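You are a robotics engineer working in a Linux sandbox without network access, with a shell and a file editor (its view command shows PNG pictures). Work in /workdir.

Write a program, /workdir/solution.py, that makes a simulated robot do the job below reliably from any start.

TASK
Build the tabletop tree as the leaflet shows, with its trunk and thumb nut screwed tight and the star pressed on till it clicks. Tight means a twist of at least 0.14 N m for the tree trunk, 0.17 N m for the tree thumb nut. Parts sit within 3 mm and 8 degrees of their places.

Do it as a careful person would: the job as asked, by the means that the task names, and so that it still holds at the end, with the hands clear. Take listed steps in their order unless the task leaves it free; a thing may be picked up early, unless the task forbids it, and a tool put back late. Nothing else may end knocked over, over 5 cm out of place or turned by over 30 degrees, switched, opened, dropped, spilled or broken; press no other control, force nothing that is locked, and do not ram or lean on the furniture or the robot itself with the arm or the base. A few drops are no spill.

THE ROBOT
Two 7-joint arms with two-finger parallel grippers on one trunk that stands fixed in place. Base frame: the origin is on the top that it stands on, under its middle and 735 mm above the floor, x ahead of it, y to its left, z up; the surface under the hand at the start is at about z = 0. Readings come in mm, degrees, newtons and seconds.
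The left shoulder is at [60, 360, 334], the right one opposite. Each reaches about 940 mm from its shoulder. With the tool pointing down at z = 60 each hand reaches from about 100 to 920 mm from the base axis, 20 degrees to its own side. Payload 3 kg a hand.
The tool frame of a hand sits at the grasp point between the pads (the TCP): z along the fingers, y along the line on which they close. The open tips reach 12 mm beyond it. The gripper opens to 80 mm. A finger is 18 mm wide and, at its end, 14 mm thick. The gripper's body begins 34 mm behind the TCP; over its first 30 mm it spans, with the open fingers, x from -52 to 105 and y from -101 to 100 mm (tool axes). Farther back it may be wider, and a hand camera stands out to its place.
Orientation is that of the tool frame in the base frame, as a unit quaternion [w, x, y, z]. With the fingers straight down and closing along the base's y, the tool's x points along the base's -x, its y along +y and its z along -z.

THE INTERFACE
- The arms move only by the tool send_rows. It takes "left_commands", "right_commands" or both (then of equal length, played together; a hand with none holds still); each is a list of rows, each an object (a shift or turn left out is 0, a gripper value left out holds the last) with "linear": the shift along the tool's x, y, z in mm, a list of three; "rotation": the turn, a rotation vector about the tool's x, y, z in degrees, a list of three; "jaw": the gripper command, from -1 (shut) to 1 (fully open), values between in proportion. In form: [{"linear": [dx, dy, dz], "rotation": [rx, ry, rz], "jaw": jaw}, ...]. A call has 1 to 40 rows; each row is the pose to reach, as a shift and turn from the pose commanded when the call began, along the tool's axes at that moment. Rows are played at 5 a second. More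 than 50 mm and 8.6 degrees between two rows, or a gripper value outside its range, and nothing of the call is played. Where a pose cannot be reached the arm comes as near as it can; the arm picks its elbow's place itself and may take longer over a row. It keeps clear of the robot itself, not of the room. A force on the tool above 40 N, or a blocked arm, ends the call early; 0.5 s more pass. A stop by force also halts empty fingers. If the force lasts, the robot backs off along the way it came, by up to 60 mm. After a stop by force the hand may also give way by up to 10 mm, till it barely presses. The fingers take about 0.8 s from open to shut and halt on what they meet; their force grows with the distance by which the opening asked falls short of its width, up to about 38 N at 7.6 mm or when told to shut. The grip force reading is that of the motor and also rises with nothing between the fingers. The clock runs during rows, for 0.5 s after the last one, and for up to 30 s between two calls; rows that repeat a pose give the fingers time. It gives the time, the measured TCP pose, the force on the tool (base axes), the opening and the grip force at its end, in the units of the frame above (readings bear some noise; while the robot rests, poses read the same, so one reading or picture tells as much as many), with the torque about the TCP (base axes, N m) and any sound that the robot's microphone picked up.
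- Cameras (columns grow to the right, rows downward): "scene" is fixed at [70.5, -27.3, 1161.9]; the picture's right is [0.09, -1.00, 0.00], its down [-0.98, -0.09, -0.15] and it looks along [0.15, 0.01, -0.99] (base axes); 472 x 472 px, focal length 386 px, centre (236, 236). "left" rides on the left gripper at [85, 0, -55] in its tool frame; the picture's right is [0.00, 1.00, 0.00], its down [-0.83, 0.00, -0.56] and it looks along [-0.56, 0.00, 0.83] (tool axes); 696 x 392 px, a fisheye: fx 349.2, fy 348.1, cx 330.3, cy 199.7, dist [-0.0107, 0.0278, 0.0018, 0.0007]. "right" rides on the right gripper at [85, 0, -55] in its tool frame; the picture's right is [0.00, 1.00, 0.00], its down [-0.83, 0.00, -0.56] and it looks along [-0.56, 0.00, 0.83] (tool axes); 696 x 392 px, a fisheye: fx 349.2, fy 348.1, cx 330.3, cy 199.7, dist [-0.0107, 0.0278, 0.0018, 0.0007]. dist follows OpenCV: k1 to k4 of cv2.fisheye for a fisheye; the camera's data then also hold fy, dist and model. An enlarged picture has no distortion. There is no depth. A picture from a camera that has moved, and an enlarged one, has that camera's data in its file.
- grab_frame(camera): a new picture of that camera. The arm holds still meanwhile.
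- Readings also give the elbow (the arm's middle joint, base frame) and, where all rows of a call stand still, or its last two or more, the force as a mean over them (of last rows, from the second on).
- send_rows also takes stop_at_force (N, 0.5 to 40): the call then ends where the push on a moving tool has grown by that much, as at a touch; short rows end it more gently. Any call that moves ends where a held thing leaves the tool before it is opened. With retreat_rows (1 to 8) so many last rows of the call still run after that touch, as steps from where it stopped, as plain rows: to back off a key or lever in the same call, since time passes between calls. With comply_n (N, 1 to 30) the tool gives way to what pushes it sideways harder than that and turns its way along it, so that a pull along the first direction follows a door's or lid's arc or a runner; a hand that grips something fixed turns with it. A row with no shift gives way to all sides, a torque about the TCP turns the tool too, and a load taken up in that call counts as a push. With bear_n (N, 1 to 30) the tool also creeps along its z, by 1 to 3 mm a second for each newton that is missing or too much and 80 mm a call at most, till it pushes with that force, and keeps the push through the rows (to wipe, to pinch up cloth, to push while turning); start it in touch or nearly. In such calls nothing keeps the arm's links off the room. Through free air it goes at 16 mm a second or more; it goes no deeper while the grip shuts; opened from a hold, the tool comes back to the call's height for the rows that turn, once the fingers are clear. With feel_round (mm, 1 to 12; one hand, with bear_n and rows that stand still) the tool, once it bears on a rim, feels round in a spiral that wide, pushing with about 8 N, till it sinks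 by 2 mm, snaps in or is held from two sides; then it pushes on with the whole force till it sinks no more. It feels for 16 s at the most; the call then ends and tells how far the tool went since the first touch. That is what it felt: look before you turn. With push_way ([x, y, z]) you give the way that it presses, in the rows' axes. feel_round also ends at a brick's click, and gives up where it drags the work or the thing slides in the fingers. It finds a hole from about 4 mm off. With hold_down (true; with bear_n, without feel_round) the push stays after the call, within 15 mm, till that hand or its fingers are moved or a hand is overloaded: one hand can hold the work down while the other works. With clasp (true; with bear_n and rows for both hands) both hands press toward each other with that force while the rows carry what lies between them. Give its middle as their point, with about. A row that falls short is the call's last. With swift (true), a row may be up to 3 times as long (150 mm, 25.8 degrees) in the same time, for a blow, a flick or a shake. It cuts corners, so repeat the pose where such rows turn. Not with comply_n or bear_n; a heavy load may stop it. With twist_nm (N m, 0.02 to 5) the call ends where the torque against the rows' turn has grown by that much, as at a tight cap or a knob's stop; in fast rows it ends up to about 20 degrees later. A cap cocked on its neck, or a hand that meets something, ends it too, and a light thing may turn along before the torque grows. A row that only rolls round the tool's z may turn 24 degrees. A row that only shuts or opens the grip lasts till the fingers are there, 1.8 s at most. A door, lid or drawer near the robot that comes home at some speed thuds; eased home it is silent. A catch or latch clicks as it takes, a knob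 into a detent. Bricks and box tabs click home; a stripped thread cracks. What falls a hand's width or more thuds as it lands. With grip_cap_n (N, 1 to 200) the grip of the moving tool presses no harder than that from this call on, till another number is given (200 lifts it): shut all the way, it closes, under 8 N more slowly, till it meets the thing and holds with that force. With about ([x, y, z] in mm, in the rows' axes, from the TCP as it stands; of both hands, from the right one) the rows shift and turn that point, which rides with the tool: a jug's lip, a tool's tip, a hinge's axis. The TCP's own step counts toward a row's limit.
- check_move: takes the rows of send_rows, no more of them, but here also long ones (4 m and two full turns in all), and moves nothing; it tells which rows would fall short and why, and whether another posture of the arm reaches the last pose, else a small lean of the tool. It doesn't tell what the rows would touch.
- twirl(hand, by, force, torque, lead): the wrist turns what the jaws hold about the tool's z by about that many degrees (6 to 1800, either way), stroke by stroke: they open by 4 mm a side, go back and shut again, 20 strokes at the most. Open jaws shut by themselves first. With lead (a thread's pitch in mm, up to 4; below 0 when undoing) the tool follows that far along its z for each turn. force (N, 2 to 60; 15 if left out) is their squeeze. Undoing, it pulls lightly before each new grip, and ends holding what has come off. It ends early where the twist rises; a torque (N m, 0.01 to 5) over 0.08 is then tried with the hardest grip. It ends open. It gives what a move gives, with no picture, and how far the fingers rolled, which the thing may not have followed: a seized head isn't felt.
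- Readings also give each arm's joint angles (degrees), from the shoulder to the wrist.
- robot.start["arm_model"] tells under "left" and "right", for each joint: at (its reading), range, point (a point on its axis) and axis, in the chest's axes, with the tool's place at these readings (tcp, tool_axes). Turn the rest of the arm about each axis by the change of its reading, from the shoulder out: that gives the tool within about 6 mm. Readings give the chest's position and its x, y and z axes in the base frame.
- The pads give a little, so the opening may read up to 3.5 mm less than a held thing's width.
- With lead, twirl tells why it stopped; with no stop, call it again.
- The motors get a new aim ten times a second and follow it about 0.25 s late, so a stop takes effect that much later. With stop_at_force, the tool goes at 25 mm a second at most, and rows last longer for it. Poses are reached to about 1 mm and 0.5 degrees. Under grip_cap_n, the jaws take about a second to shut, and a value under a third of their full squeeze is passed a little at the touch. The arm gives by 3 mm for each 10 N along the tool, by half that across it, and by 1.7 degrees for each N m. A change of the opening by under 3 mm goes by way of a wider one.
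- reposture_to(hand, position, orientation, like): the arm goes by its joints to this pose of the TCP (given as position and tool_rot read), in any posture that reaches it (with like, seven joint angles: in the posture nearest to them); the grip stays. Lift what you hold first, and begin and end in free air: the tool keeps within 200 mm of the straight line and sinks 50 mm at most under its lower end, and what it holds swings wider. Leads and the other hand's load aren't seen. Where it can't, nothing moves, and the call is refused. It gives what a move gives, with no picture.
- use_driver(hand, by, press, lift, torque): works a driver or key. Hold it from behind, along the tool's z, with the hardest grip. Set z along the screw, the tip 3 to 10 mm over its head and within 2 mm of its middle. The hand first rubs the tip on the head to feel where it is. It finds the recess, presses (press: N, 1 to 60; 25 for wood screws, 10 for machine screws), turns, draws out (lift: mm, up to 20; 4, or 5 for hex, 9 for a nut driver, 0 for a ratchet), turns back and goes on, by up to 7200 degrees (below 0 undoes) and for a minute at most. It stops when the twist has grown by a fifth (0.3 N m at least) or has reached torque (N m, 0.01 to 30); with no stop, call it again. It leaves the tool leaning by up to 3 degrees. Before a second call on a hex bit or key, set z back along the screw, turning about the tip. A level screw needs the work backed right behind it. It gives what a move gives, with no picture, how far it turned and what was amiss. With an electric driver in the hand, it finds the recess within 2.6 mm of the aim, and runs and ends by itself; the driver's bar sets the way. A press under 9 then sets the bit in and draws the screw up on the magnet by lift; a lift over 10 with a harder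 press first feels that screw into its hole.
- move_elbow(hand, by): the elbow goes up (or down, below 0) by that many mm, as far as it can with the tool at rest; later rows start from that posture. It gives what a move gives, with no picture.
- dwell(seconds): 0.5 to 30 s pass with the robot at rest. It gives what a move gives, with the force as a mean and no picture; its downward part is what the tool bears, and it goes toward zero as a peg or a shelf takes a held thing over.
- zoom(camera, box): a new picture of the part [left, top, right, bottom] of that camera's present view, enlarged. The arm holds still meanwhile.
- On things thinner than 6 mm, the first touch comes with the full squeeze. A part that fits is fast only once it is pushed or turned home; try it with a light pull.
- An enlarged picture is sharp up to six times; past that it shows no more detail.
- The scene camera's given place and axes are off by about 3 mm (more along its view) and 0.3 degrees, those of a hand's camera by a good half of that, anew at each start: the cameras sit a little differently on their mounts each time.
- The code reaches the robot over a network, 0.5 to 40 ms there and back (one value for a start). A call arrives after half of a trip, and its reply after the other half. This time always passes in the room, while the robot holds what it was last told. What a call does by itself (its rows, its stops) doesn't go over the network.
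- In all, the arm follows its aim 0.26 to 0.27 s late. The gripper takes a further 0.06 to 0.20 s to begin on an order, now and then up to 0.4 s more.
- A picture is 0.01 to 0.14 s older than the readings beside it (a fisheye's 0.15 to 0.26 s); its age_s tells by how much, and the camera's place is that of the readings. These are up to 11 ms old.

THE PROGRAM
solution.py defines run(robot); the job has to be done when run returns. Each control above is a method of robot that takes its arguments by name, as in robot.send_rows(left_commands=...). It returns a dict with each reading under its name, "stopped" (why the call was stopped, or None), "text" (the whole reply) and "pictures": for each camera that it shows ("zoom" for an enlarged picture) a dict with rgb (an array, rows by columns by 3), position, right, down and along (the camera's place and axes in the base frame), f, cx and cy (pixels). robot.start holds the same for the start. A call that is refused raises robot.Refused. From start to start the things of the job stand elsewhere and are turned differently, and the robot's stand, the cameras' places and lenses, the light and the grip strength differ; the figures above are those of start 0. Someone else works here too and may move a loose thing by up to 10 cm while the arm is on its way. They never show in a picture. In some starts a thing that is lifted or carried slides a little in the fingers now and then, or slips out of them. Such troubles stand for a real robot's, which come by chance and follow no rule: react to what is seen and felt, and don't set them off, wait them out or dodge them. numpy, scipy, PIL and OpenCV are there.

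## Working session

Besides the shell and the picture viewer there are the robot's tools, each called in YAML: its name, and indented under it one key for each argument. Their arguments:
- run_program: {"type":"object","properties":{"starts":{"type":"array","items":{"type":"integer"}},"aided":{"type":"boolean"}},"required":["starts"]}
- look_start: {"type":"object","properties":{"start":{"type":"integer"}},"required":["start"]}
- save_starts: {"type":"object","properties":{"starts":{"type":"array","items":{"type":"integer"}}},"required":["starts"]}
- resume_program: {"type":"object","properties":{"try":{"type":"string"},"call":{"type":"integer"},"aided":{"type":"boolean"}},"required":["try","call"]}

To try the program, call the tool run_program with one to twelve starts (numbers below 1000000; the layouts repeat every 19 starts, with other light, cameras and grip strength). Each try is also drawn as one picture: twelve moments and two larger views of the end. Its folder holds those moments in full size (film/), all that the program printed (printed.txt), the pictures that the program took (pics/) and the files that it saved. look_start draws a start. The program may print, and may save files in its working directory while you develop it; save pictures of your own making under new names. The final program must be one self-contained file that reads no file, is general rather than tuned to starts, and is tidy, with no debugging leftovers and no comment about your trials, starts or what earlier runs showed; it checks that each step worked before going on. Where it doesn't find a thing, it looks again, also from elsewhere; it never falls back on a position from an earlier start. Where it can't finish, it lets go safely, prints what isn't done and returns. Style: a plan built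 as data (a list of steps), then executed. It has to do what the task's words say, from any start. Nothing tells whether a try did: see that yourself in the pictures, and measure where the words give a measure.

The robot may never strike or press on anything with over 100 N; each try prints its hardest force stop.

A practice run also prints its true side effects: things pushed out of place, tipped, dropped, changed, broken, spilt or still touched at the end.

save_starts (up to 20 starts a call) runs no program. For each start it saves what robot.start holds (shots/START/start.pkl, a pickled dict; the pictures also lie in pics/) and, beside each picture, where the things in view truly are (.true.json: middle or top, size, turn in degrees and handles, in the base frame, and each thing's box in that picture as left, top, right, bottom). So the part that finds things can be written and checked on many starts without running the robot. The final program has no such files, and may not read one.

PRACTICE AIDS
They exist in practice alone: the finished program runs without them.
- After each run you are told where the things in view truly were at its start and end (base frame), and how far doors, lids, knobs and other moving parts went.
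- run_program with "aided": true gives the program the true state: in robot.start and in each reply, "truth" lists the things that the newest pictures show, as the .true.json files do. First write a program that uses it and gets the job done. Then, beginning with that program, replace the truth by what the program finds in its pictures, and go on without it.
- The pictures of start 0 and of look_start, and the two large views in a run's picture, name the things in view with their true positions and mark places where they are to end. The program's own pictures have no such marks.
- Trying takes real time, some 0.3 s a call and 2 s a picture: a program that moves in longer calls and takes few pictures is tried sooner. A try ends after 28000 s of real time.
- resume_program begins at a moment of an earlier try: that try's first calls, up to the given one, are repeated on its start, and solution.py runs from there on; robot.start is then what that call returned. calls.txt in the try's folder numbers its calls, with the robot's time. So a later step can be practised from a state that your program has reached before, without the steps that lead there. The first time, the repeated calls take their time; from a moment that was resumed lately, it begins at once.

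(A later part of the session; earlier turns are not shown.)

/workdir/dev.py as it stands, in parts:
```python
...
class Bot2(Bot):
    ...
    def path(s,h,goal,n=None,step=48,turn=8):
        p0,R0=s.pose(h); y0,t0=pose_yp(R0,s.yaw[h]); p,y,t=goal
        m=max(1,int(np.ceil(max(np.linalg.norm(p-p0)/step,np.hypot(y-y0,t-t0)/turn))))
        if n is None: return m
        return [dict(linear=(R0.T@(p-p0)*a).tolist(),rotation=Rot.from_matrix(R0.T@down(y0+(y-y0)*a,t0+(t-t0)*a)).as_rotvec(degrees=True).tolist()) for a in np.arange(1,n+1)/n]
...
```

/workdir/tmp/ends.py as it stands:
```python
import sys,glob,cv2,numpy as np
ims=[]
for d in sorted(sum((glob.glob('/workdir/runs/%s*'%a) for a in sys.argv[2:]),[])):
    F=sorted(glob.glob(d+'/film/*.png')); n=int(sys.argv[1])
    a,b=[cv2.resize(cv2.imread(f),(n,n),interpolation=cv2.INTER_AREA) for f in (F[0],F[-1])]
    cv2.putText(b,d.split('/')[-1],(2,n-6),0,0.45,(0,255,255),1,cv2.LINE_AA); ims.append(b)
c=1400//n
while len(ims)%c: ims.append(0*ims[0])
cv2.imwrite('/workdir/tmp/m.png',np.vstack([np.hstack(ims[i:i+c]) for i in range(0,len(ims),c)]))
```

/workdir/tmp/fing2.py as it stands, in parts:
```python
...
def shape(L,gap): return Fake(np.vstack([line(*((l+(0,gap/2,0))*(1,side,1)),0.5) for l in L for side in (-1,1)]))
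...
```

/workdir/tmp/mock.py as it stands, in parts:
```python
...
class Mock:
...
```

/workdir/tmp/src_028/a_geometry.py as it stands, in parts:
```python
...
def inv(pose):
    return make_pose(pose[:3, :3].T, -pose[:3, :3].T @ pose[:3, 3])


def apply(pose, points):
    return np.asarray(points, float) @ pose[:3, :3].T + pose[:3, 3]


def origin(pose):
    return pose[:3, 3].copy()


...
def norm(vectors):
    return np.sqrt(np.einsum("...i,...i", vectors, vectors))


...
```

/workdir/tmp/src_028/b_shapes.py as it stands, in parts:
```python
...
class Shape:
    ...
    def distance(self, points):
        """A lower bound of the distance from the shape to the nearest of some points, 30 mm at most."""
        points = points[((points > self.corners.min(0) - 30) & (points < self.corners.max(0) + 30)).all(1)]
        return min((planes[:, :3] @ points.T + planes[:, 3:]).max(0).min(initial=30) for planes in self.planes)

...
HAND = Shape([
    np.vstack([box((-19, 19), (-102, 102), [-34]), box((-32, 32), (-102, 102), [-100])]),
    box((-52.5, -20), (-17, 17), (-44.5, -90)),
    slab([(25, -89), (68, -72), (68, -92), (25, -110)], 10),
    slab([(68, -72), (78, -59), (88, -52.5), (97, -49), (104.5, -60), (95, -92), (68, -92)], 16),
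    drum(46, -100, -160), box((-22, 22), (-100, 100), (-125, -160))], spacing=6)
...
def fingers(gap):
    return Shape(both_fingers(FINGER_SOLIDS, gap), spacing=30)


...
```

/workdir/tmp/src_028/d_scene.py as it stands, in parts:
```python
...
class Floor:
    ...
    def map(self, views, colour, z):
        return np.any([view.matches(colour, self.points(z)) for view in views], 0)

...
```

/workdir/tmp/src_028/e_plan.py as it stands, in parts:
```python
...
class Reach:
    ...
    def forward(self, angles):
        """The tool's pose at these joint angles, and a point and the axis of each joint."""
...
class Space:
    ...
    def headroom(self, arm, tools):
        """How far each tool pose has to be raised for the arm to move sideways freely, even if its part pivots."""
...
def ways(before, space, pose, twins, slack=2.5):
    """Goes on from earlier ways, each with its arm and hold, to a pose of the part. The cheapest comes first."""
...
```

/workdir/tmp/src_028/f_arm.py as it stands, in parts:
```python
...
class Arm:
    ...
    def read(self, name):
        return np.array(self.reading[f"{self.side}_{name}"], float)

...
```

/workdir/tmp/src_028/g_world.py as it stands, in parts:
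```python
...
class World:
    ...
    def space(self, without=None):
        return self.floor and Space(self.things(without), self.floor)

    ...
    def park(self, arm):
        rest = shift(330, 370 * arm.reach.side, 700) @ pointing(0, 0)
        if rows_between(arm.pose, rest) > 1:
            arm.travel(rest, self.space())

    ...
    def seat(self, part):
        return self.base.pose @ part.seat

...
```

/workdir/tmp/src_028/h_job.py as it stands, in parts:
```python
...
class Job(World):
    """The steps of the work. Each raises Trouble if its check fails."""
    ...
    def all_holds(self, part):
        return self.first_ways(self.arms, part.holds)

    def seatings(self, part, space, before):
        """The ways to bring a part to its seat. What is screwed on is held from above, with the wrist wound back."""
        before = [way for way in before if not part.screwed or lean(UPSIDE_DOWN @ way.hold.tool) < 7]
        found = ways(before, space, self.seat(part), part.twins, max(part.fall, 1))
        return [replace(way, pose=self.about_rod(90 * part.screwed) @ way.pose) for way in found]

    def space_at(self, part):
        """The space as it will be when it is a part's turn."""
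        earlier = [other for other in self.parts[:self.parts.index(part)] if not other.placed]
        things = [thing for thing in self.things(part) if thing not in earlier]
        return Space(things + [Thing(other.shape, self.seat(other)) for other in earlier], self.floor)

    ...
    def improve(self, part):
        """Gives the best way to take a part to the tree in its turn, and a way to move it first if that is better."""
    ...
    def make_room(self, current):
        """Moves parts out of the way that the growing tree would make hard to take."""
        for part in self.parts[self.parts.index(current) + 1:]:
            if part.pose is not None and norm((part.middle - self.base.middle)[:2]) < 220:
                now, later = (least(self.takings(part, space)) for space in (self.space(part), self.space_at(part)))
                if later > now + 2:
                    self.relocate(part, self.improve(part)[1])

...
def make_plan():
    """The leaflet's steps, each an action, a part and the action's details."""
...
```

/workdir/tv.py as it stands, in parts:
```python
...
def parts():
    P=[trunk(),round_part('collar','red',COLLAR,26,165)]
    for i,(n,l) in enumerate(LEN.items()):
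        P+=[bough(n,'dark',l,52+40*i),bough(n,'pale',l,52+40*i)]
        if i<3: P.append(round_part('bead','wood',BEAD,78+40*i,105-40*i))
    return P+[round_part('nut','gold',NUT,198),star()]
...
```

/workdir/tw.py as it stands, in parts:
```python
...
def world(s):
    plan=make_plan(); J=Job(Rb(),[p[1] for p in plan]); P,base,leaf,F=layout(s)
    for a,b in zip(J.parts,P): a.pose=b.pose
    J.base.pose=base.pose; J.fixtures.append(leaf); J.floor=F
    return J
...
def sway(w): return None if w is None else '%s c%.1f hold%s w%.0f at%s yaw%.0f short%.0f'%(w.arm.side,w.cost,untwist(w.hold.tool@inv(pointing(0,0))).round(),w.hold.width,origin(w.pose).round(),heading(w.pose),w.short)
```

View /workdir/tmp/m.png

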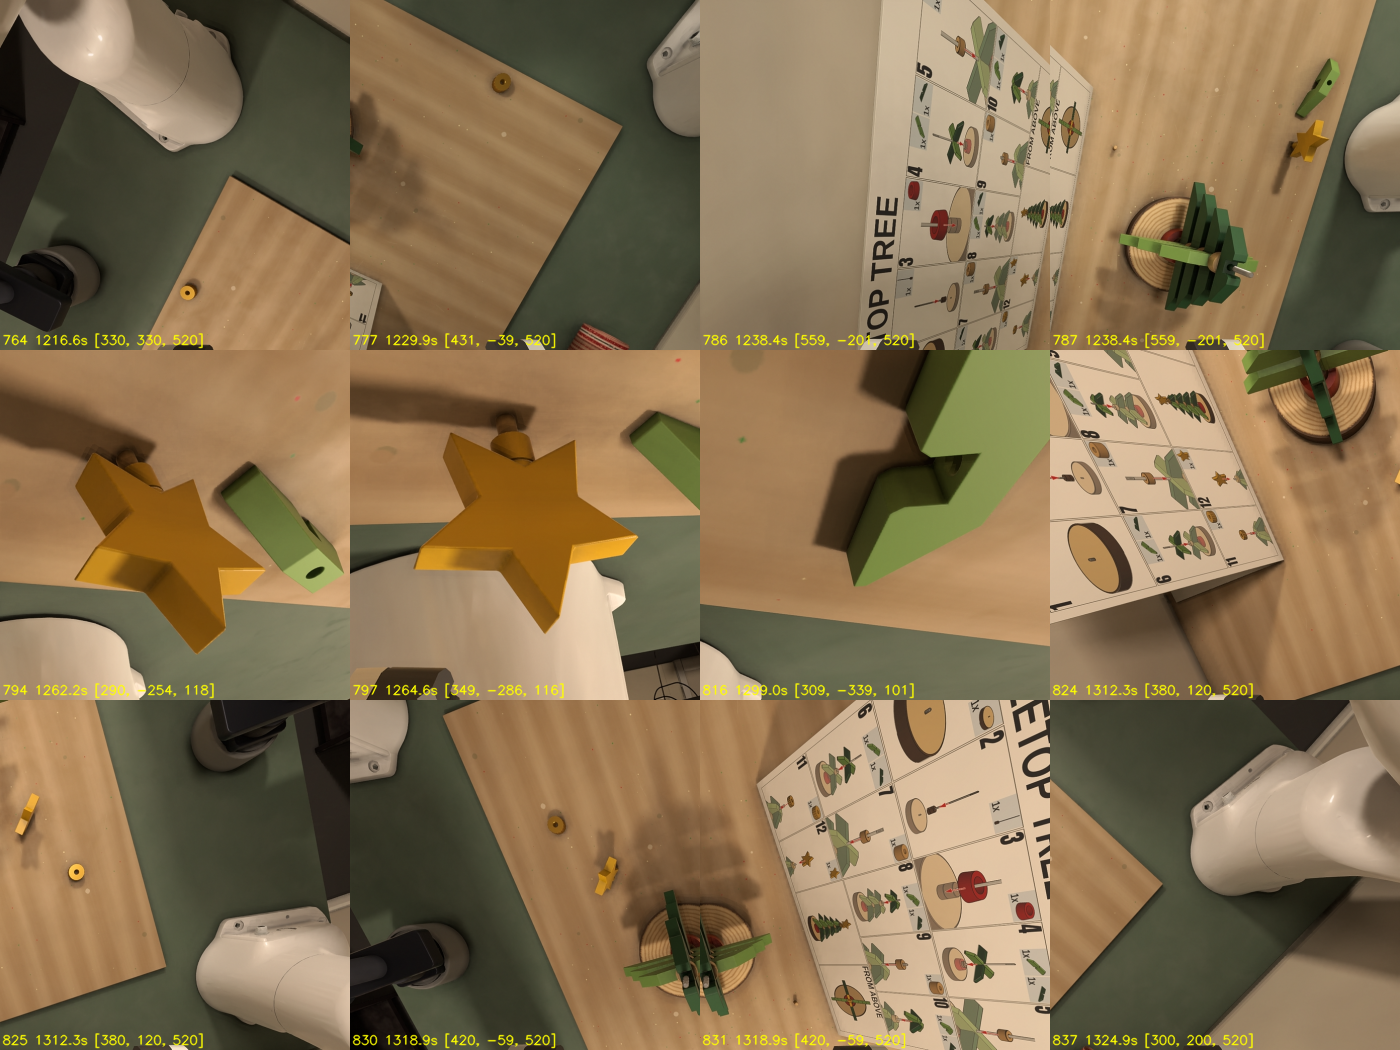

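```bash
cd /workdir && awk '/STEP 13/{f=1} f' runs/020_start55/log.txt | grep -v -E " dwell|zoom|repos" | cut -c1-230 | head -50; echo; awk '/STEP 13/{f=1} f' runs/020_start100/log.txt | grep -E "PRINT|twirl|sight " | cut -c1-260 | head -20; grep -h "thumb nut" runs/02[0-4]*/log.txt | grep -E "^ *[0-9]+ +[0-9]+ (sight|find_on_rod) " | grep -o "tilt [0-9.]*/[0-9]*" | cut -d/ -f2 | sort | uniq -c
```

```text
3352  1189 STEP 13 thumb nut (after call 642)
3352  1189 improve [cpu 0.6] thumb nut: take left c4.3 hold[-0.   0.  13.6  0.   0.   0. ] w24 at[ 295.9 -264.3    9. ] short0 / put None
3363  1198   #645 send_ r n2  p[330.7, -369.7, 700.0] F[-0.1, 0.1, -0.9] Tz0.04 gap23.6 q[94, 0, 120, -2] 
3364  1200   #646 send_ l n1  p[330.0, 370.2, 700.2] F[0.4, -0.5, 0.8] Tz-0.03 gap80.1 q[94, 0, 120, -2] 
3373  1207   #649 send_ l n10  p[291.1, -245.0, 92.5] F[-0.5, 0.2, 0.0] Tz-0.01 gap80.1 q[105, -4, 40, -93] 
3378  1209   #652 send_ l n3  p[307.5, -303.0, 90.3] F[-0.4, -0.2, -0.4] Tz-0.03 gap80.1 q[88, -4, 47, -93] 
3382  1210 sight [cpu 1.9] thumb nut [ 294.6 -266.3   14.2] y-3.0 err [-0.4 -0.3  0.2] yaw -88.0 tilt 0.0/0 like [0.79, 0.79, 0.79]
3387  1214   #655 send_ l n4  p[294.6, -266.2, 67.2] F[-0.5, -1.0, -0.7] Tz-0.02 gap38.5 q[98, -4, 40, -96] 
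3389  1215   #656 send_ l n7 stop_=4 p[294.6, -266.5, 41.6] F[0.6, -0.3, -0.3] Tz-0.01 gap38.5 q[98, -5, 38, -96] 
3392  1218   #657 send_ l n9 stop_=3 p[293.7, -266.4, 22.5] F[0.6, 0.3, -0.2] Tz0.02 gap38.5 q[97, -5, 36, -96] 
3396  1219   #658 send_ l n1  p[293.7, -266.4, 22.6] F[0.4, -1.2, 0.0] Tz0.02 gap23.0 q[97, -5, 36, -96] 
3401  1220   #659 send_ l n3  p[293.8, -266.0, 43.0] F[0.4, 0.0, -0.8] Tz0.01 gap23.0 q[98, -5, 38, -95] 
3401  1220 take [cpu 3.3] thumb nut
3409  1224   #660 send_ l n10  p[343.2, -182.1, 244.4] F[-0.7, -0.3, -0.1] Tz-0.01 gap23.0 q[111, -2, 53, -104] 
3415  1227   #662 send_ l n2  p[321.3, -133.1, 244.0] F[0.3, 0.3, -0.8] Tz0.00 gap23.0 q[122, 0, 50, -42] 
3423  1229   #665 send_ l n3  p[399.7, -153.8, 243.4] F[1.1, -0.4, -0.5] Tz-0.01 gap23.0 q[110, 0, 54, -48] 
3430  1230 sight_tip [cpu 3.0] base [ 369.2 -109.1   22.7] y0.0 err [ 0.2 -0.1 -4.3] yaw -89.0 tilt 0.0/0 tyaw -91.0 agr [0.31, 0.39] trunk err [ 0.2 -0.1  0.2] yaw 58.0 tilt 0.0/0
3431  1230 pressing [cpu 0.4] right c0.9 hold[ 45.1 -53.8  40.2  26.5  56.9 -45.1] w0 at[ 369.2 -109.1    9.7] short0
3448  1240   #670 send_ l n2  p[329.3, 370.4, 700.5] F[-0.4, 0.7, -0.7] Tz-0.01 gap23.0 q[94, 0, 120, -2] 
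3456  1244   #672 send_ r n5  p[414.1, -162.5, 74.5] F[-0.3, 0.2, -0.3] Tz0.00 gap0.1 q[133, 52, 72, 19] 
3466  1247   #673 send_ r n18 stop_=3 p[414.8, -163.1, 49.0] F[0.7, 0.2, 0.1] Tz-0.01 gap0.1 q[131, 52, 71, 17] ST 16 (right hand): FORCE
3486  1250   #674 send_ r n8 bear_=18 p[415.2, -162.9, 48.7] F[-3.0, 0.0, 17.6] Tz-0.02 gap0.1 q[130, 52, 71, 17] 
3536  1254   #677 send_ l n2  p[368.8, -109.5, 306.2] F[-0.9, -0.6, -0.1] Tz0.01 gap23.0 q[118, 0, 58, -48] 
3547  1255 sight_held [cpu 0.3] change [-0.  -0.   0.4  0.   0.1 -0. ] err [-0.1 -0.9  0. ] yaw -73.0 tilt 0.3/0 agr [0.86, 0.85]
3569  1258   #680 send_ l n4  p[368.5, -109.3, 254.6] F[-0.5, 0.4, 0.3] Tz-0.02 gap23.0 q[121, -1, 51, -48] 
3575  1259   #681 send_ l n2  p[368.8, -109.9, 248.0] F[0.2, -0.8, -0.4] Tz0.03 gap23.0 q[121, 0, 51, -48] 
3589  1261   #682 send_ l n10 stop_=3.5 p[369.5, -110.2, 240.9] F[0.1, 0.2, -0.8] Tz-0.01 gap23.0 q[122, 0, 50, -48] 
3589  1261 enter [cpu 1.1] left c4.2 hold[ 0.9 -0.  13.1 -0.   0.1  0. ] w24 at[ 369.2 -109.1  209.7] short0 peck [0. 0. 0.]
3606  1265   #683 send_ l n21 stop_=4 p[369.2, -110.2, 228.6] F[0.5, -0.2, -0.9] Tz0.00 gap23.0 q[122, 0, 48, -48] ST 14 (left hand): FORCE
3614  1266   #684 send_ l n9 stop_=4 p[369.2, -110.2, 228.6] F[1.0, 0.3, -0.2] Tz-0.03 gap23.0 q[122, 0, 48, -48] ST 4 (left hand): FORCE
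3968  1317   #685 twirl l n0 by=720.0 force=20 lead=1 p[369.3, -109.0, 227.3] F[0.1, 0.0, -0.3] Tz0.01 gap37.6 q[123, -5, 48, -45] fingers rolled: 720.0 | strokes: 6
3977  1318   #686 send_ l n2  p[368.4, -108.8, 226.3] F[-0.6, 0.6, 0.8] Tz-0.01 gap37.6 q[123, -5, 48, -45] 
4399  1360   #687 twirl l n0 by=720.0 force=20 lead=1 p[369.5, -108.9, 225.3] F[0.2, 0.4, -0.6] Tz-0.02 gap37.6 q[122, -29, 52, -209] fingers rolled: 720.0 | strokes: 5
4412  1362   #688 send_ l n19  p[369.5, -108.4, 225.0] F[-0.1, 0.9, -0.1] Tz-0.01 gap37.6 q[116, -84, 100, -209] left hand out of reach, approached as far as the arm can: row 4 (row 4: joint 7 at its end (1 is at the shoulder); sh
4420  1363   #689 send_ l n3  p[369.3, -109.4, 275.5] F[-0.2, -0.7, 0.2] Tz0.04 gap37.6 q[114, -81, 105, -209] 
4443  1366   #691 send_ r n3  p[416.9, -163.9, 98.1] F[0.2, 0.9, 0.0] Tz0.00 gap0.1 q[133, 51, 75, 20] stops so far: 1, the hardest at 40 N
4455  1368   #692 send_ r n4  p[417.7, -163.7, 192.2] F[0.7, 0.7, 0.8] Tz0.02 gap0.1 q[136, 49, 82, 28] stops so far: 1, the hardest at 40 N
4472  1371   #694 send_ r n2  p[330.8, -369.4, 700.1] F[-0.3, 0.9, 0.7] Tz0.00 gap0.1 q[94, 0, 120, -2] stops so far: 1, the hardest at 40 N
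4472  1371 PRINT thumb nut: the left hand fell short
4479  1372   #695 send_ l n2  p[366.4, -88.7, 275.1] F[-0.2, 0.9, 0.4] Tz0.00 gap37.3 q[110, -72, 108, -194] stops so far: 1, the hardest at 40 N
4492  1375 look_for TROUBLE the left arm was stopped: stopped (left hand): the force on the tool passed its limit at 46 N (the readings are from after the stop); the commanded pose is now the measured one
4492  1375 PRINT thumb nut: the left arm was stopped: stopped (left hand): the force on the tool passed its limit at 46 N (the readings are from after the stop); the commanded pose is now the measured one
4501  1377   #697 send_ l n4  p[311.7, -22.3, 248.4] F[-0.2, -0.4, 0.5] Tz-0.01 gap37.3 q[116, -45, 102, -128] stops so far: 2, the hardest at 46 N
4507  1378 look_for TROUBLE the left arm was stopped: stopped (left hand): the force on the tool passed its limit at 40 N (the readings are from after the stop); the commanded pose is now the measured one
4507  1378 PRINT thumb nut: the left arm was stopped: stopped (left hand): the force on the tool passed its limit at 40 N (the readings are from after the stop); the commanded pose is now the measured one
4507  1378 carry_out [cpu 13.5] False
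4516  1380   #699 send_ l n3  p[345.5, 11.6, 288.0] F[-0.3, -0.5, 0.2] Tz0.02 gap37.3 q[109, -33, 108, -110] stops so far: 3, the hardest at 46 N
4523  1385   #702 send_ l n2  p[329.9, 369.8, 700.0] F[-0.1, 0.0, -0.4] Tz-0.01 gap37.3 q[94, 0, 120, -2] stops so far: 3, the hardest at 46 N
4523  1385 PRINT Not done: thumb nut, star
4523  1385 END cpu 308 rss 387

3413  1173 sight [cpu 2.4] thumb nut [481.6 103.   14.2] y-6.0 err [0.6 0.  0.2] yaw -63.0 tilt 0.0/0 like [0.83, 0.83, 0.83]
3450  1182 PRINT thumb nut: the fingers shut to 0.1 mm, not on 24 mm
3552  1234 sight [cpu 1.9] thumb nut [512.8 181.   14.3] y-3.0 err [ 0.8 -0.   0.3] yaw -58.0 tilt 0.0/0 like [0.82, 0.83, 0.83]
4251  1298   #719 twirl REFUSED the controller broke the call off; the robot may have moved
4276  1356 PRINT thumb nut: twirl was refused: the controller broke the call off; the robot may have moved
4937  1492   #782 twirl l n0 by=720.0 force=20 lead=1 p[366.2, 46.7, 229.8] F[0.2, 0.3, 0.5] Tz0.00 gap36.1 q[146, 5, 44, -48] fingers rolled: 720.0 | strokes: 6
5412  1544   #784 twirl l n0 by=720.0 force=20 lead=1 p[366.1, 46.8, 227.5] F[-0.9, 0.4, -0.6] Tz0.00 gap36.1 q[147, 5, 42, -48] fingers rolled: 720.0 | strokes: 6
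5676  1574   #786 twirl l n0 by=720.0 force=20 lead=1 p[366.2, 46.3, 228.0] F[0.5, 0.3, 0.1] Tz0.01 gap36.6 q[146, 4, 43, -45] fingers rolled: 57.0 | strokes: 4 | stopped: it turns too hard, or the strokes slip, at about 0.43 N m
8042  1825 PRINT thumb nut: it does not get tight
8042  1825 PRINT Not done: thumb nut, star
     39 0
```

```bash
cd /workdir && cat > tmp/t40.py <<'E'
src=open('/workdir/tmp/mock.py').read().split("if __name__")[0]; exec(src)
W=world(0); plan=make_plan(); M=Mock(); J=M.J=Job(M,[p[1] for p in plan]); J.floor,J.fixtures,J.base=W.floor,W.fixtures,W.base; M.wall=1e3; J.bad=set(); M.part=''
for a,b in zip(J.parts,W.parts): a.pose=b.pose
J.parts[0].pose=J.seat(J.parts[0]); J.parts[0].placed=True
print(J.base.middle,J.parts[1].middle)
for a in J.arms: J.park(a)
rp=M.reposture_to
def rp2(hand,position,orientation,like):
    a=J.arms[hand=='right']; Q=np.linspace(M.q[hand],like,60); T=np.array([a.reach.forward(q)[0] for q in Q]); tip=origin(J.seat(J.parts[0]))+(0,0,197)
    rod=tip-np.outer(np.arange(0,100,3),(0,0,1))
    d=[min(HAND.distance(apply(inv(t),rod)),fingers(80).distance(apply(inv(t),rod))) for t in T]
    P=[a.reach.forward(q)[1] for q in Q]
    dl=[norm(np.vstack([np.linspace(p[3],p[4],20),np.linspace(p[4],p[6],5)])[:,None]-rod).min() for p in P]
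    print(hand,'from',M.q[hand].round(),origin(T[0]).round(),'to',np.round(like),np.round(position),'hand gap %.0f at %d'%(min(d),np.argmin(d)),'link gap %.0f'%min(dl),'tcp gap %.0f'%norm(T[:,None,:3,3]-rod).min(),'headroom',J.space().headroom(a,T).max().round())
    return rp(hand,position,orientation,like)
M.reposture_to=rp2
J.make_room(J.parts[1])
take,put=J.improve(J.parts[1]); print(sway(take),put)
for w in ways(J.seatings(J.parts[1],J.space_at(J.parts[1]),J.all_holds(J.parts[1])),J.space_at(J.parts[1]),J.parts[1].pose,J.parts[1].twins)[:5]: print('  ',sway(w))
J.take(J.parts[1],take)
E
python3 tmp/t40.py; python3 - <<'E'
import json,glob,os
d='/workdir/runs/028_start304'
L=[l.split() for l in open(d+'/calls.txt')]
Z=dict(zip([int(l[0]) for l in L if l[3]=='zoom'],sorted(glob.glob(d+'/pics/*_zoom.png'),key=lambda f:int(os.path.basename(f).split('_')[0]))))
for i in (175,178): print(json.load(open(Z[i][:-3]+'json')))
E
```

```text
[ 370. -160.   22.] [557. 133.  19.]
right c9.7 hold[ 4.  0. 17.  0. 36.  0.] w54 at[557. 133.   9.] yaw130 short0 None
   right c9.7 hold[ 4.  0. 17.  0. 36.  0.] w54 at[557. 133.   9.] yaw130 short0
   left c9.9 hold[ 4.  0. 17.  0. 36.  0.] w54 at[557. 133.   9.] yaw55 short0
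   right c11.6 hold[ 5.  0. 16.  0. 48.  0.] w54 at[557. 133.   9.] yaw145 short0
   left c11.8 hold[ 5.  0. 16.  0. 48.  0.] w54 at[557. 133.   9.] yaw55 short0
   right c12.5 hold[ 3.  0. 16.  0. 24.  0.] w54 at[557. 133.   9.] yaw115 short0
right from [ -2. -34.   0.  94.   0. 120.  -2.] [ 330. -370.  700.] to [ 25.   5.   0.  92. -20.  91. -27.] [ 598. -185.  472.] hand gap 30 at 0 link gap 402 tcp gap 332 headroom 0.0
right from [ 25.   5.   0.  92. -20.  91. -27.] [ 598. -185.  472.] to [ 53.  44.   0.  90. -40.  62. -52.] [532. 113.  95.] hand gap 30 at 0 link gap 232 tcp gap 287 headroom 0.0
{'position': [521.8, 122.0, 190.7], 'right': [-0.713, 0.7012, 0.0053], 'down': [0.7007, 0.7127, -0.0329], 'along': [-0.0269, -0.0198, -0.9994], 'f': 1233.4, 'cx': 515.4, 'cy': 47.3, 'age_s': 0.187}
{'position': [572.7, 120.3, 190.7], 'right': [-0.7125, 0.7017, -0.0006], 'down': [0.7014, 0.7121, -0.0298], 'along': [-0.0204, -0.0217, -0.9995], 'f': 1278.0, 'cx': 200.0, 'cy': 324.2, 'age_s': 0.19}
```

```bash
cd /workdir && python3 tmp/ends.py 350 028_ && python3 - <<'E'
import cv2
m=cv2.imread('/workdir/tmp/m.png'); print(m.shape)
E
```

```text
(700, 1400, 3)
```

View /workdir/tmp/m.png

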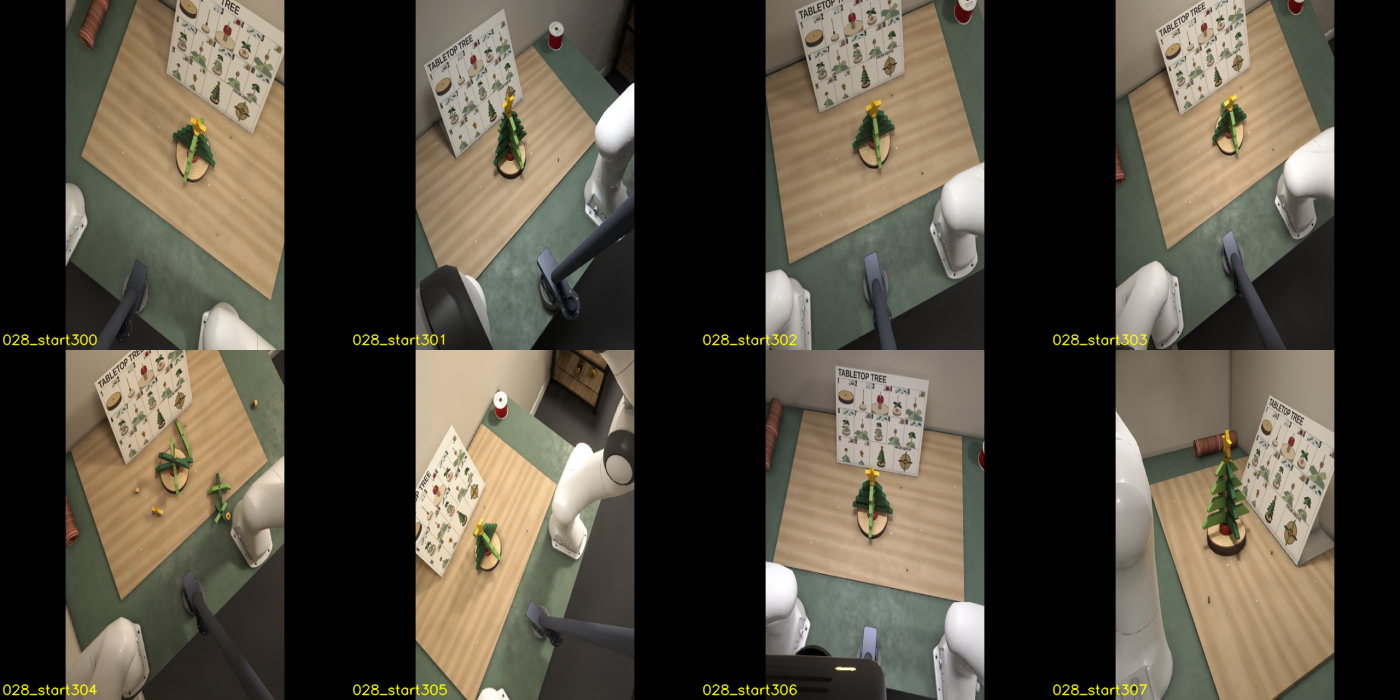

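```bash
cd /workdir && cat > tmp/ov.py <<'E'
import cv2,numpy as np,glob,os,json,sys
d='/workdir/runs/028_start304'
L=[l.split() for l in open(d+'/calls.txt')]
Z=dict(zip([int(l[0]) for l in L if l[3]=='zoom'],sorted(glob.glob(d+'/pics/*_zoom.png'),key=lambda f:int(os.path.basename(f).split('_')[0]))))
ims=[]
for i in map(int,sys.argv[1:]):
    im=cv2.imread(Z[i]); j=json.load(open(Z[i][:-3]+'json')); R=np.array([j['right'],j['down'],j['along']])
    def pr(P):
        l=(np.array(P,float)-j['position'])@R.T; return (j['f']*l[:,:2]/l[:,2:]+(j['cx'],j['cy'])).astype(np.int32)
    a=np.linspace(0,6.283,60)
    for c,col in (((370,-160),(255,0,0)),((391,-130),(0,0,255))):
        cv2.polylines(im,[pr(np.c_[c[0]+75*np.cos(a),c[1]+75*np.sin(a),0*a+35])],True,col,1)
    cv2.polylines(im,[pr([(724,-370,274),(531,-370,9),(531,50,9),(724,50,274)])],True,(255,0,255),1)
    cv2.putText(im,str(i),(5,30),0,1,(0,255,255),2); ims.append(cv2.resize(im,(466,466),interpolation=cv2.INTER_AREA))
while len(ims)%3: ims.append(0*ims[0])
cv2.imwrite('/workdir/tmp/m.png',np.vstack([np.hstack(ims[k:k+3]) for k in range(0,len(ims),3)]))
E
python3 tmp/ov.py 9 23 139 156 166 167
```

```text
(no output)
```

View /workdir/tmp/m.png

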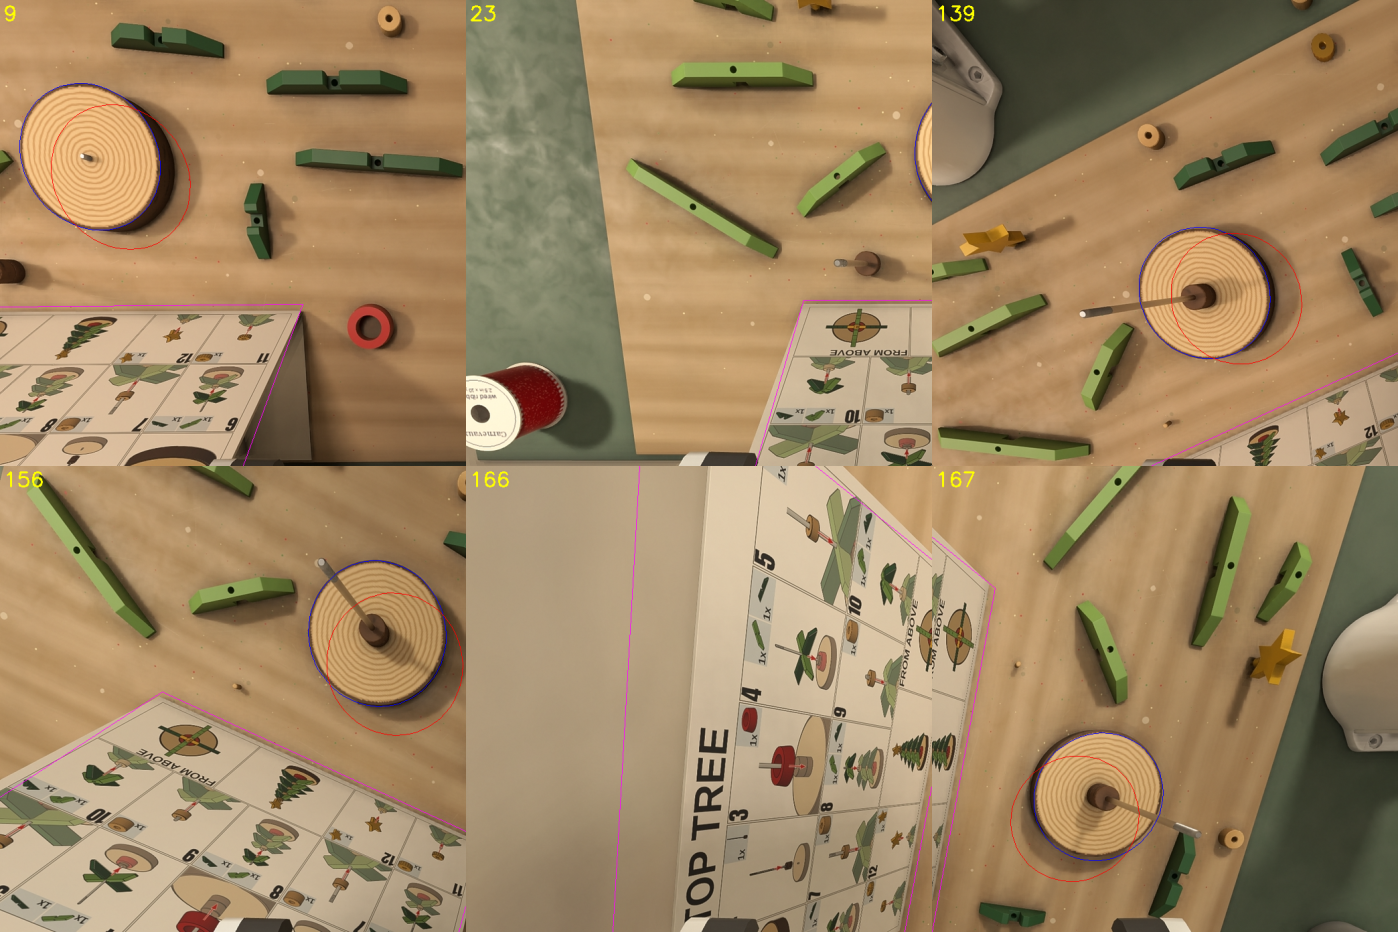

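```bash
cd /workdir && python3 - <<'E'
import json,glob
for f in glob.glob('/workdir/shots/0/pics/*scene*.true.json')+glob.glob('/workdir/shots/0/*scene*.true.json'):
    J=json.load(open(f)); J=J if isinstance(J,list) else J.get('things',J)
    for t in J:
        if 'leaflet' in str(t.get('name')): print(t)
E
cat > tmp/ov2.py <<'E'
import cv2,numpy as np,glob,os,json,sys
d='/workdir/runs/028_start304'
L=[l.split() for l in open(d+'/calls.txt')]
Z=dict(zip([int(l[0]) for l in L if l[3]=='zoom'],sorted(glob.glob(d+'/pics/*_zoom.png'),key=lambda f:int(os.path.basename(f).split('_')[0]))))
Z[0]=d+'/pics/000_scene.png'
ims=[]
for i in map(int,sys.argv[1:]):
    im=cv2.imread(Z[i]); j=json.load(open(Z[i][:-3]+'json')); R=np.array([j['right'],j['down'],j['along']])
    k=696/im.shape[0]; im=cv2.resize(im,None,fx=k,fy=k)
    def pr(P):
        l=(np.array(P,float)-j['position'])@R.T; return (k*(j['f']*l[:,:2]/l[:,2:]+(j['cx'],j['cy']))).astype(np.int32)
    for (x,z),col in (((731,274),(255,0,255)),((692,274),(255,0,0))):
        cv2.polylines(im,[pr([(x,-370,z),(538,-370,9),(538,50,9),(x,50,z)])],True,col,1)
    cv2.putText(im,str(i),(5,30),0,1,(0,255,255),2); ims.append(cv2.resize(im,(466,466),interpolation=cv2.INTER_AREA))
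while len(ims)%3: ims.append(0*ims[0])
cv2.imwrite('/workdir/tmp/m.png',np.vstack([np.hstack(ims[k:k+3]) for k in range(0,len(ims),3)]))
E
python3 tmp/ov2.py 0 166 150 291 831 824
```

```text
{'name': 'leaflet', 'centre': [634.0, -160.0, 142.0], 'size': [420.0, 193.0, 265.0], 'yaw': -90.0, 'tilt': 0, 'foot_top_z': [9.0, 274.0], 'box': [225, 45, 394, 152]}
```

View /workdir/tmp/m.png

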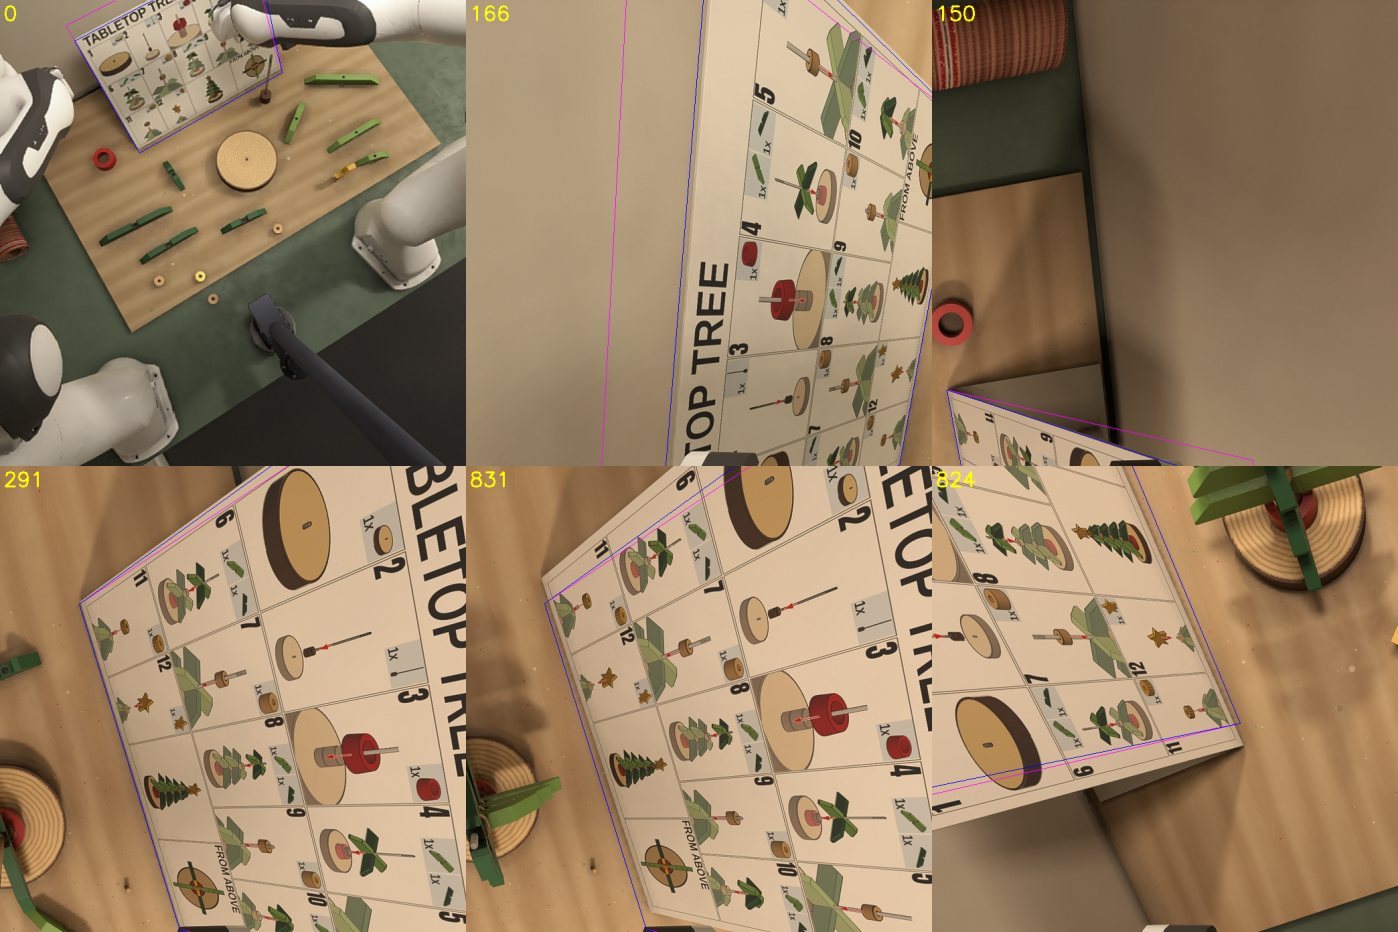

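```bash
cd /workdir && cat > tmp/ov3.py <<'E'
import cv2,numpy as np,glob,os,json,sys
d='/workdir/runs/028_start304'
L=[l.split() for l in open(d+'/calls.txt')]
Z=dict(zip([int(l[0]) for l in L if l[3]=='zoom'],sorted(glob.glob(d+'/pics/*_zoom.png'),key=lambda f:int(os.path.basename(f).split('_')[0]))))
ims=[]
for i in map(int,sys.argv[1:]):
    im=cv2.imread(Z[i]); j=json.load(open(Z[i][:-3]+'json')); R=np.array([j['right'],j['down'],j['along']]); print(i,L[i-1][1],j['position'],j['right'],j['along'])
    k=696/im.shape[0]; im=cv2.resize(im,None,fx=k,fy=k)
    def pr(P):
        l=(np.array(P,float)-j['position'])@R.T; l=l[l[:,2]>20]; return (k*(j['f']*l[:,:2]/l[:,2:]+(j['cx'],j['cy']))).astype(np.int32)
    for x in (150,170,190):
        cv2.polylines(im,[pr([(x,y,9) for y in range(-700,400,20)])],False,(0,0,255) if x==170 else (255,0,0),1)
    cv2.putText(im,str(i),(5,30),0,1,(0,255,255),2); ims.append(cv2.resize(im,(350,350),interpolation=cv2.INTER_AREA))
while len(ims)%4: ims.append(0*ims[0])
cv2.imwrite('/workdir/tmp/m.png',np.vstack([np.hstack(ims[k:k+4]) for k in range(0,len(ims),4)]))
E
python3 tmp/ov3.py 744 747 787 794 797 816 825 854; sed -n '748,758p;788,822p' runs/028_start304/calls.txt | tr '\n' ';'
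```

```text
744 1189.3 [288.8, -585.2, 115.1] [-0.9444, -0.1174, 0.3073] [-0.2446, 0.875, -0.4177]
747 1191.6 [213.8, -628.8, 114.0] [-0.9453, -0.1178, 0.3042] [-0.2434, 0.8757, -0.4171]
787 1238.4 [558.9, -200.6, 519.8] [-0.9853, -0.1709, 0.0012] [-0.0316, 0.1749, -0.9841]
794 1262.2 [289.7, -253.7, 117.8] [0.479, -0.8219, 0.3085] [-0.7129, -0.5692, -0.4095]
797 1264.6 [348.7, -286.5, 116.3] [0.4797, -0.8215, 0.3082] [-0.7092, -0.5698, -0.415]
816 1299.0 [309.3, -339.4, 101.1] [0.2156, -0.9765, 0.0061] [-0.8791, -0.1968, -0.4343]
825 1312.3 [379.7, 119.6, 520.0] [-0.9398, 0.3416, -0.001] [0.0617, 0.167, -0.984]
748 1193.9 s send_rows;749 1195.9 s send_rows;750 1198.2 s send_rows;751 1199.3 s send_rows;752 1201.3 s send_rows;753 1203.8 s reposture_to;754 1206.1 s reposture_to;755 1207.2 s send_rows;756 1209.8 s reposture_to;757 1211.1 s send_rows;758 1212.1 s dwell;788 1252.2 s reposture_to;789 1252.9 s send_rows;790 1255.5 s reposture_to;791 1257.7 s reposture_to;792 1261.2 s send_rows;793 1262.2 s dwell;794 1262.2 s zoom;795 1263.6 s send_rows;796 1264.6 s dwell;797 1264.6 s zoom;798 1267.0 s send_rows;799 1269.0 s send_rows;800 1271.3 s send_rows;801 1272.6 s send_rows;802 1273.7 s send_rows;803 1277.0 s send_rows;804 1278.9 s reposture_to;805 1280.4 s send_rows;806 1282.7 s send_rows;807 1283.7 s send_rows;808 1285.0 s send_rows;809 1286.0 s send_rows;810 1290.2 s send_rows;811 1292.2 s send_rows;812 1293.9 s reposture_to;813 1295.5 s reposture_to;814 1298.0 s send_rows;815 1299.0 s dwell;816 1299.0 s zoom;817 1300.4 s send_rows;818 1303.0 s send_rows;819 1304.3 s send_rows;820 1307.3 s reposture_to;821 1310.3 s reposture_to;822 1311.2 s send_rows;Traceback (most recent call last):
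  File "/workdir/tmp/ov3.py", line 7, in <module>
    im=cv2.imread(Z[i]); j=json.load(open(Z[i][:-3]+'json')); R=np.array([j['right'],j['down'],j['along']]); print(i,L[i-1][1],j['position'],j['right'],j['along'])
                  ~^^^
KeyError: 854
```

View /workdir/tmp/m.png

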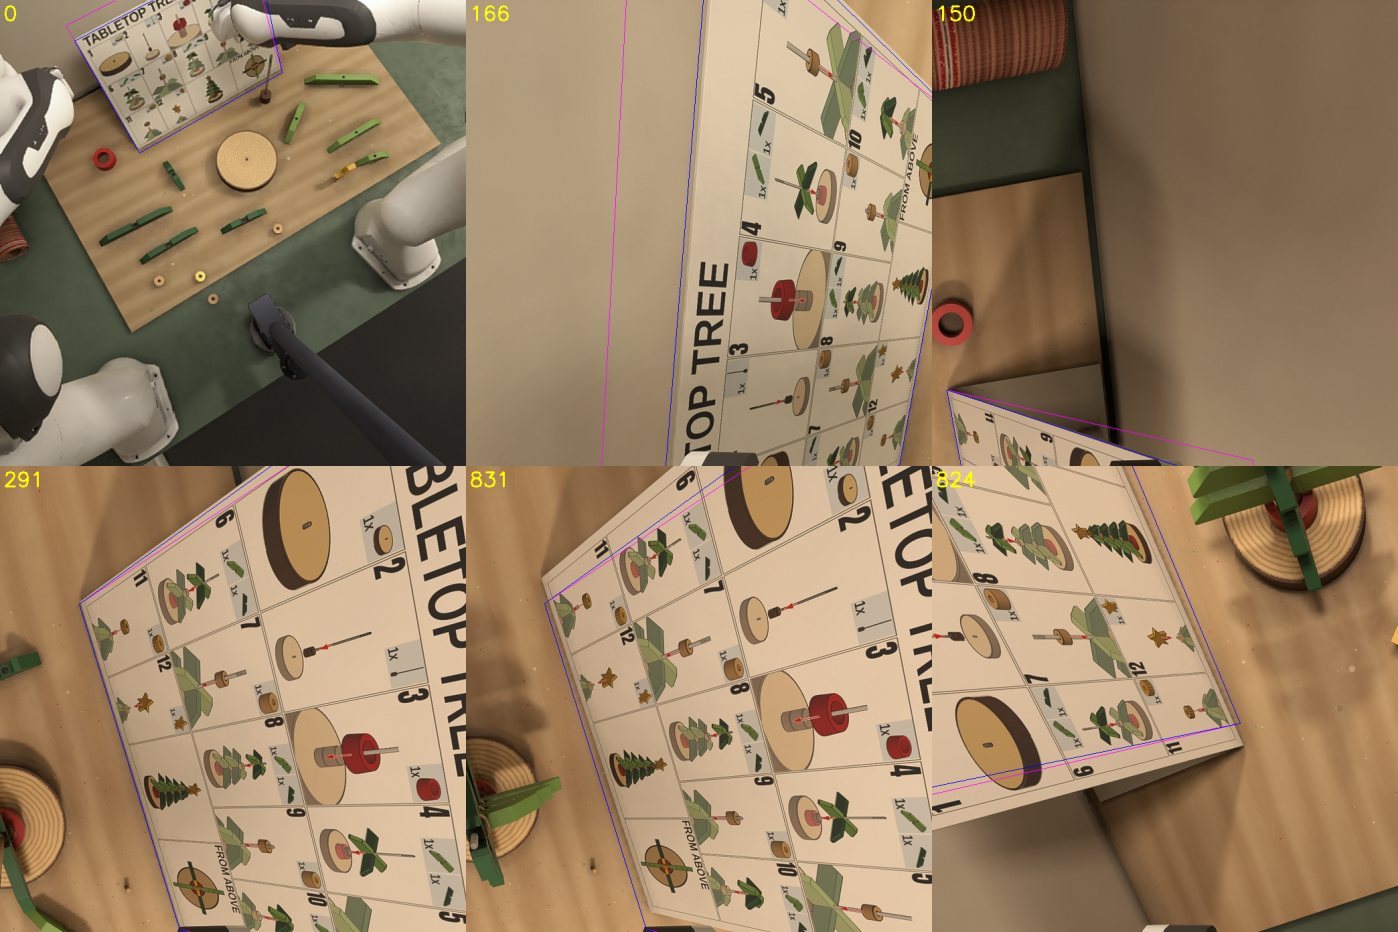

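```bash
cd /workdir && python3 tmp/ov3.py 744 747 787 794 797 816 825 850 >/dev/null
```

```text
(no output)
```

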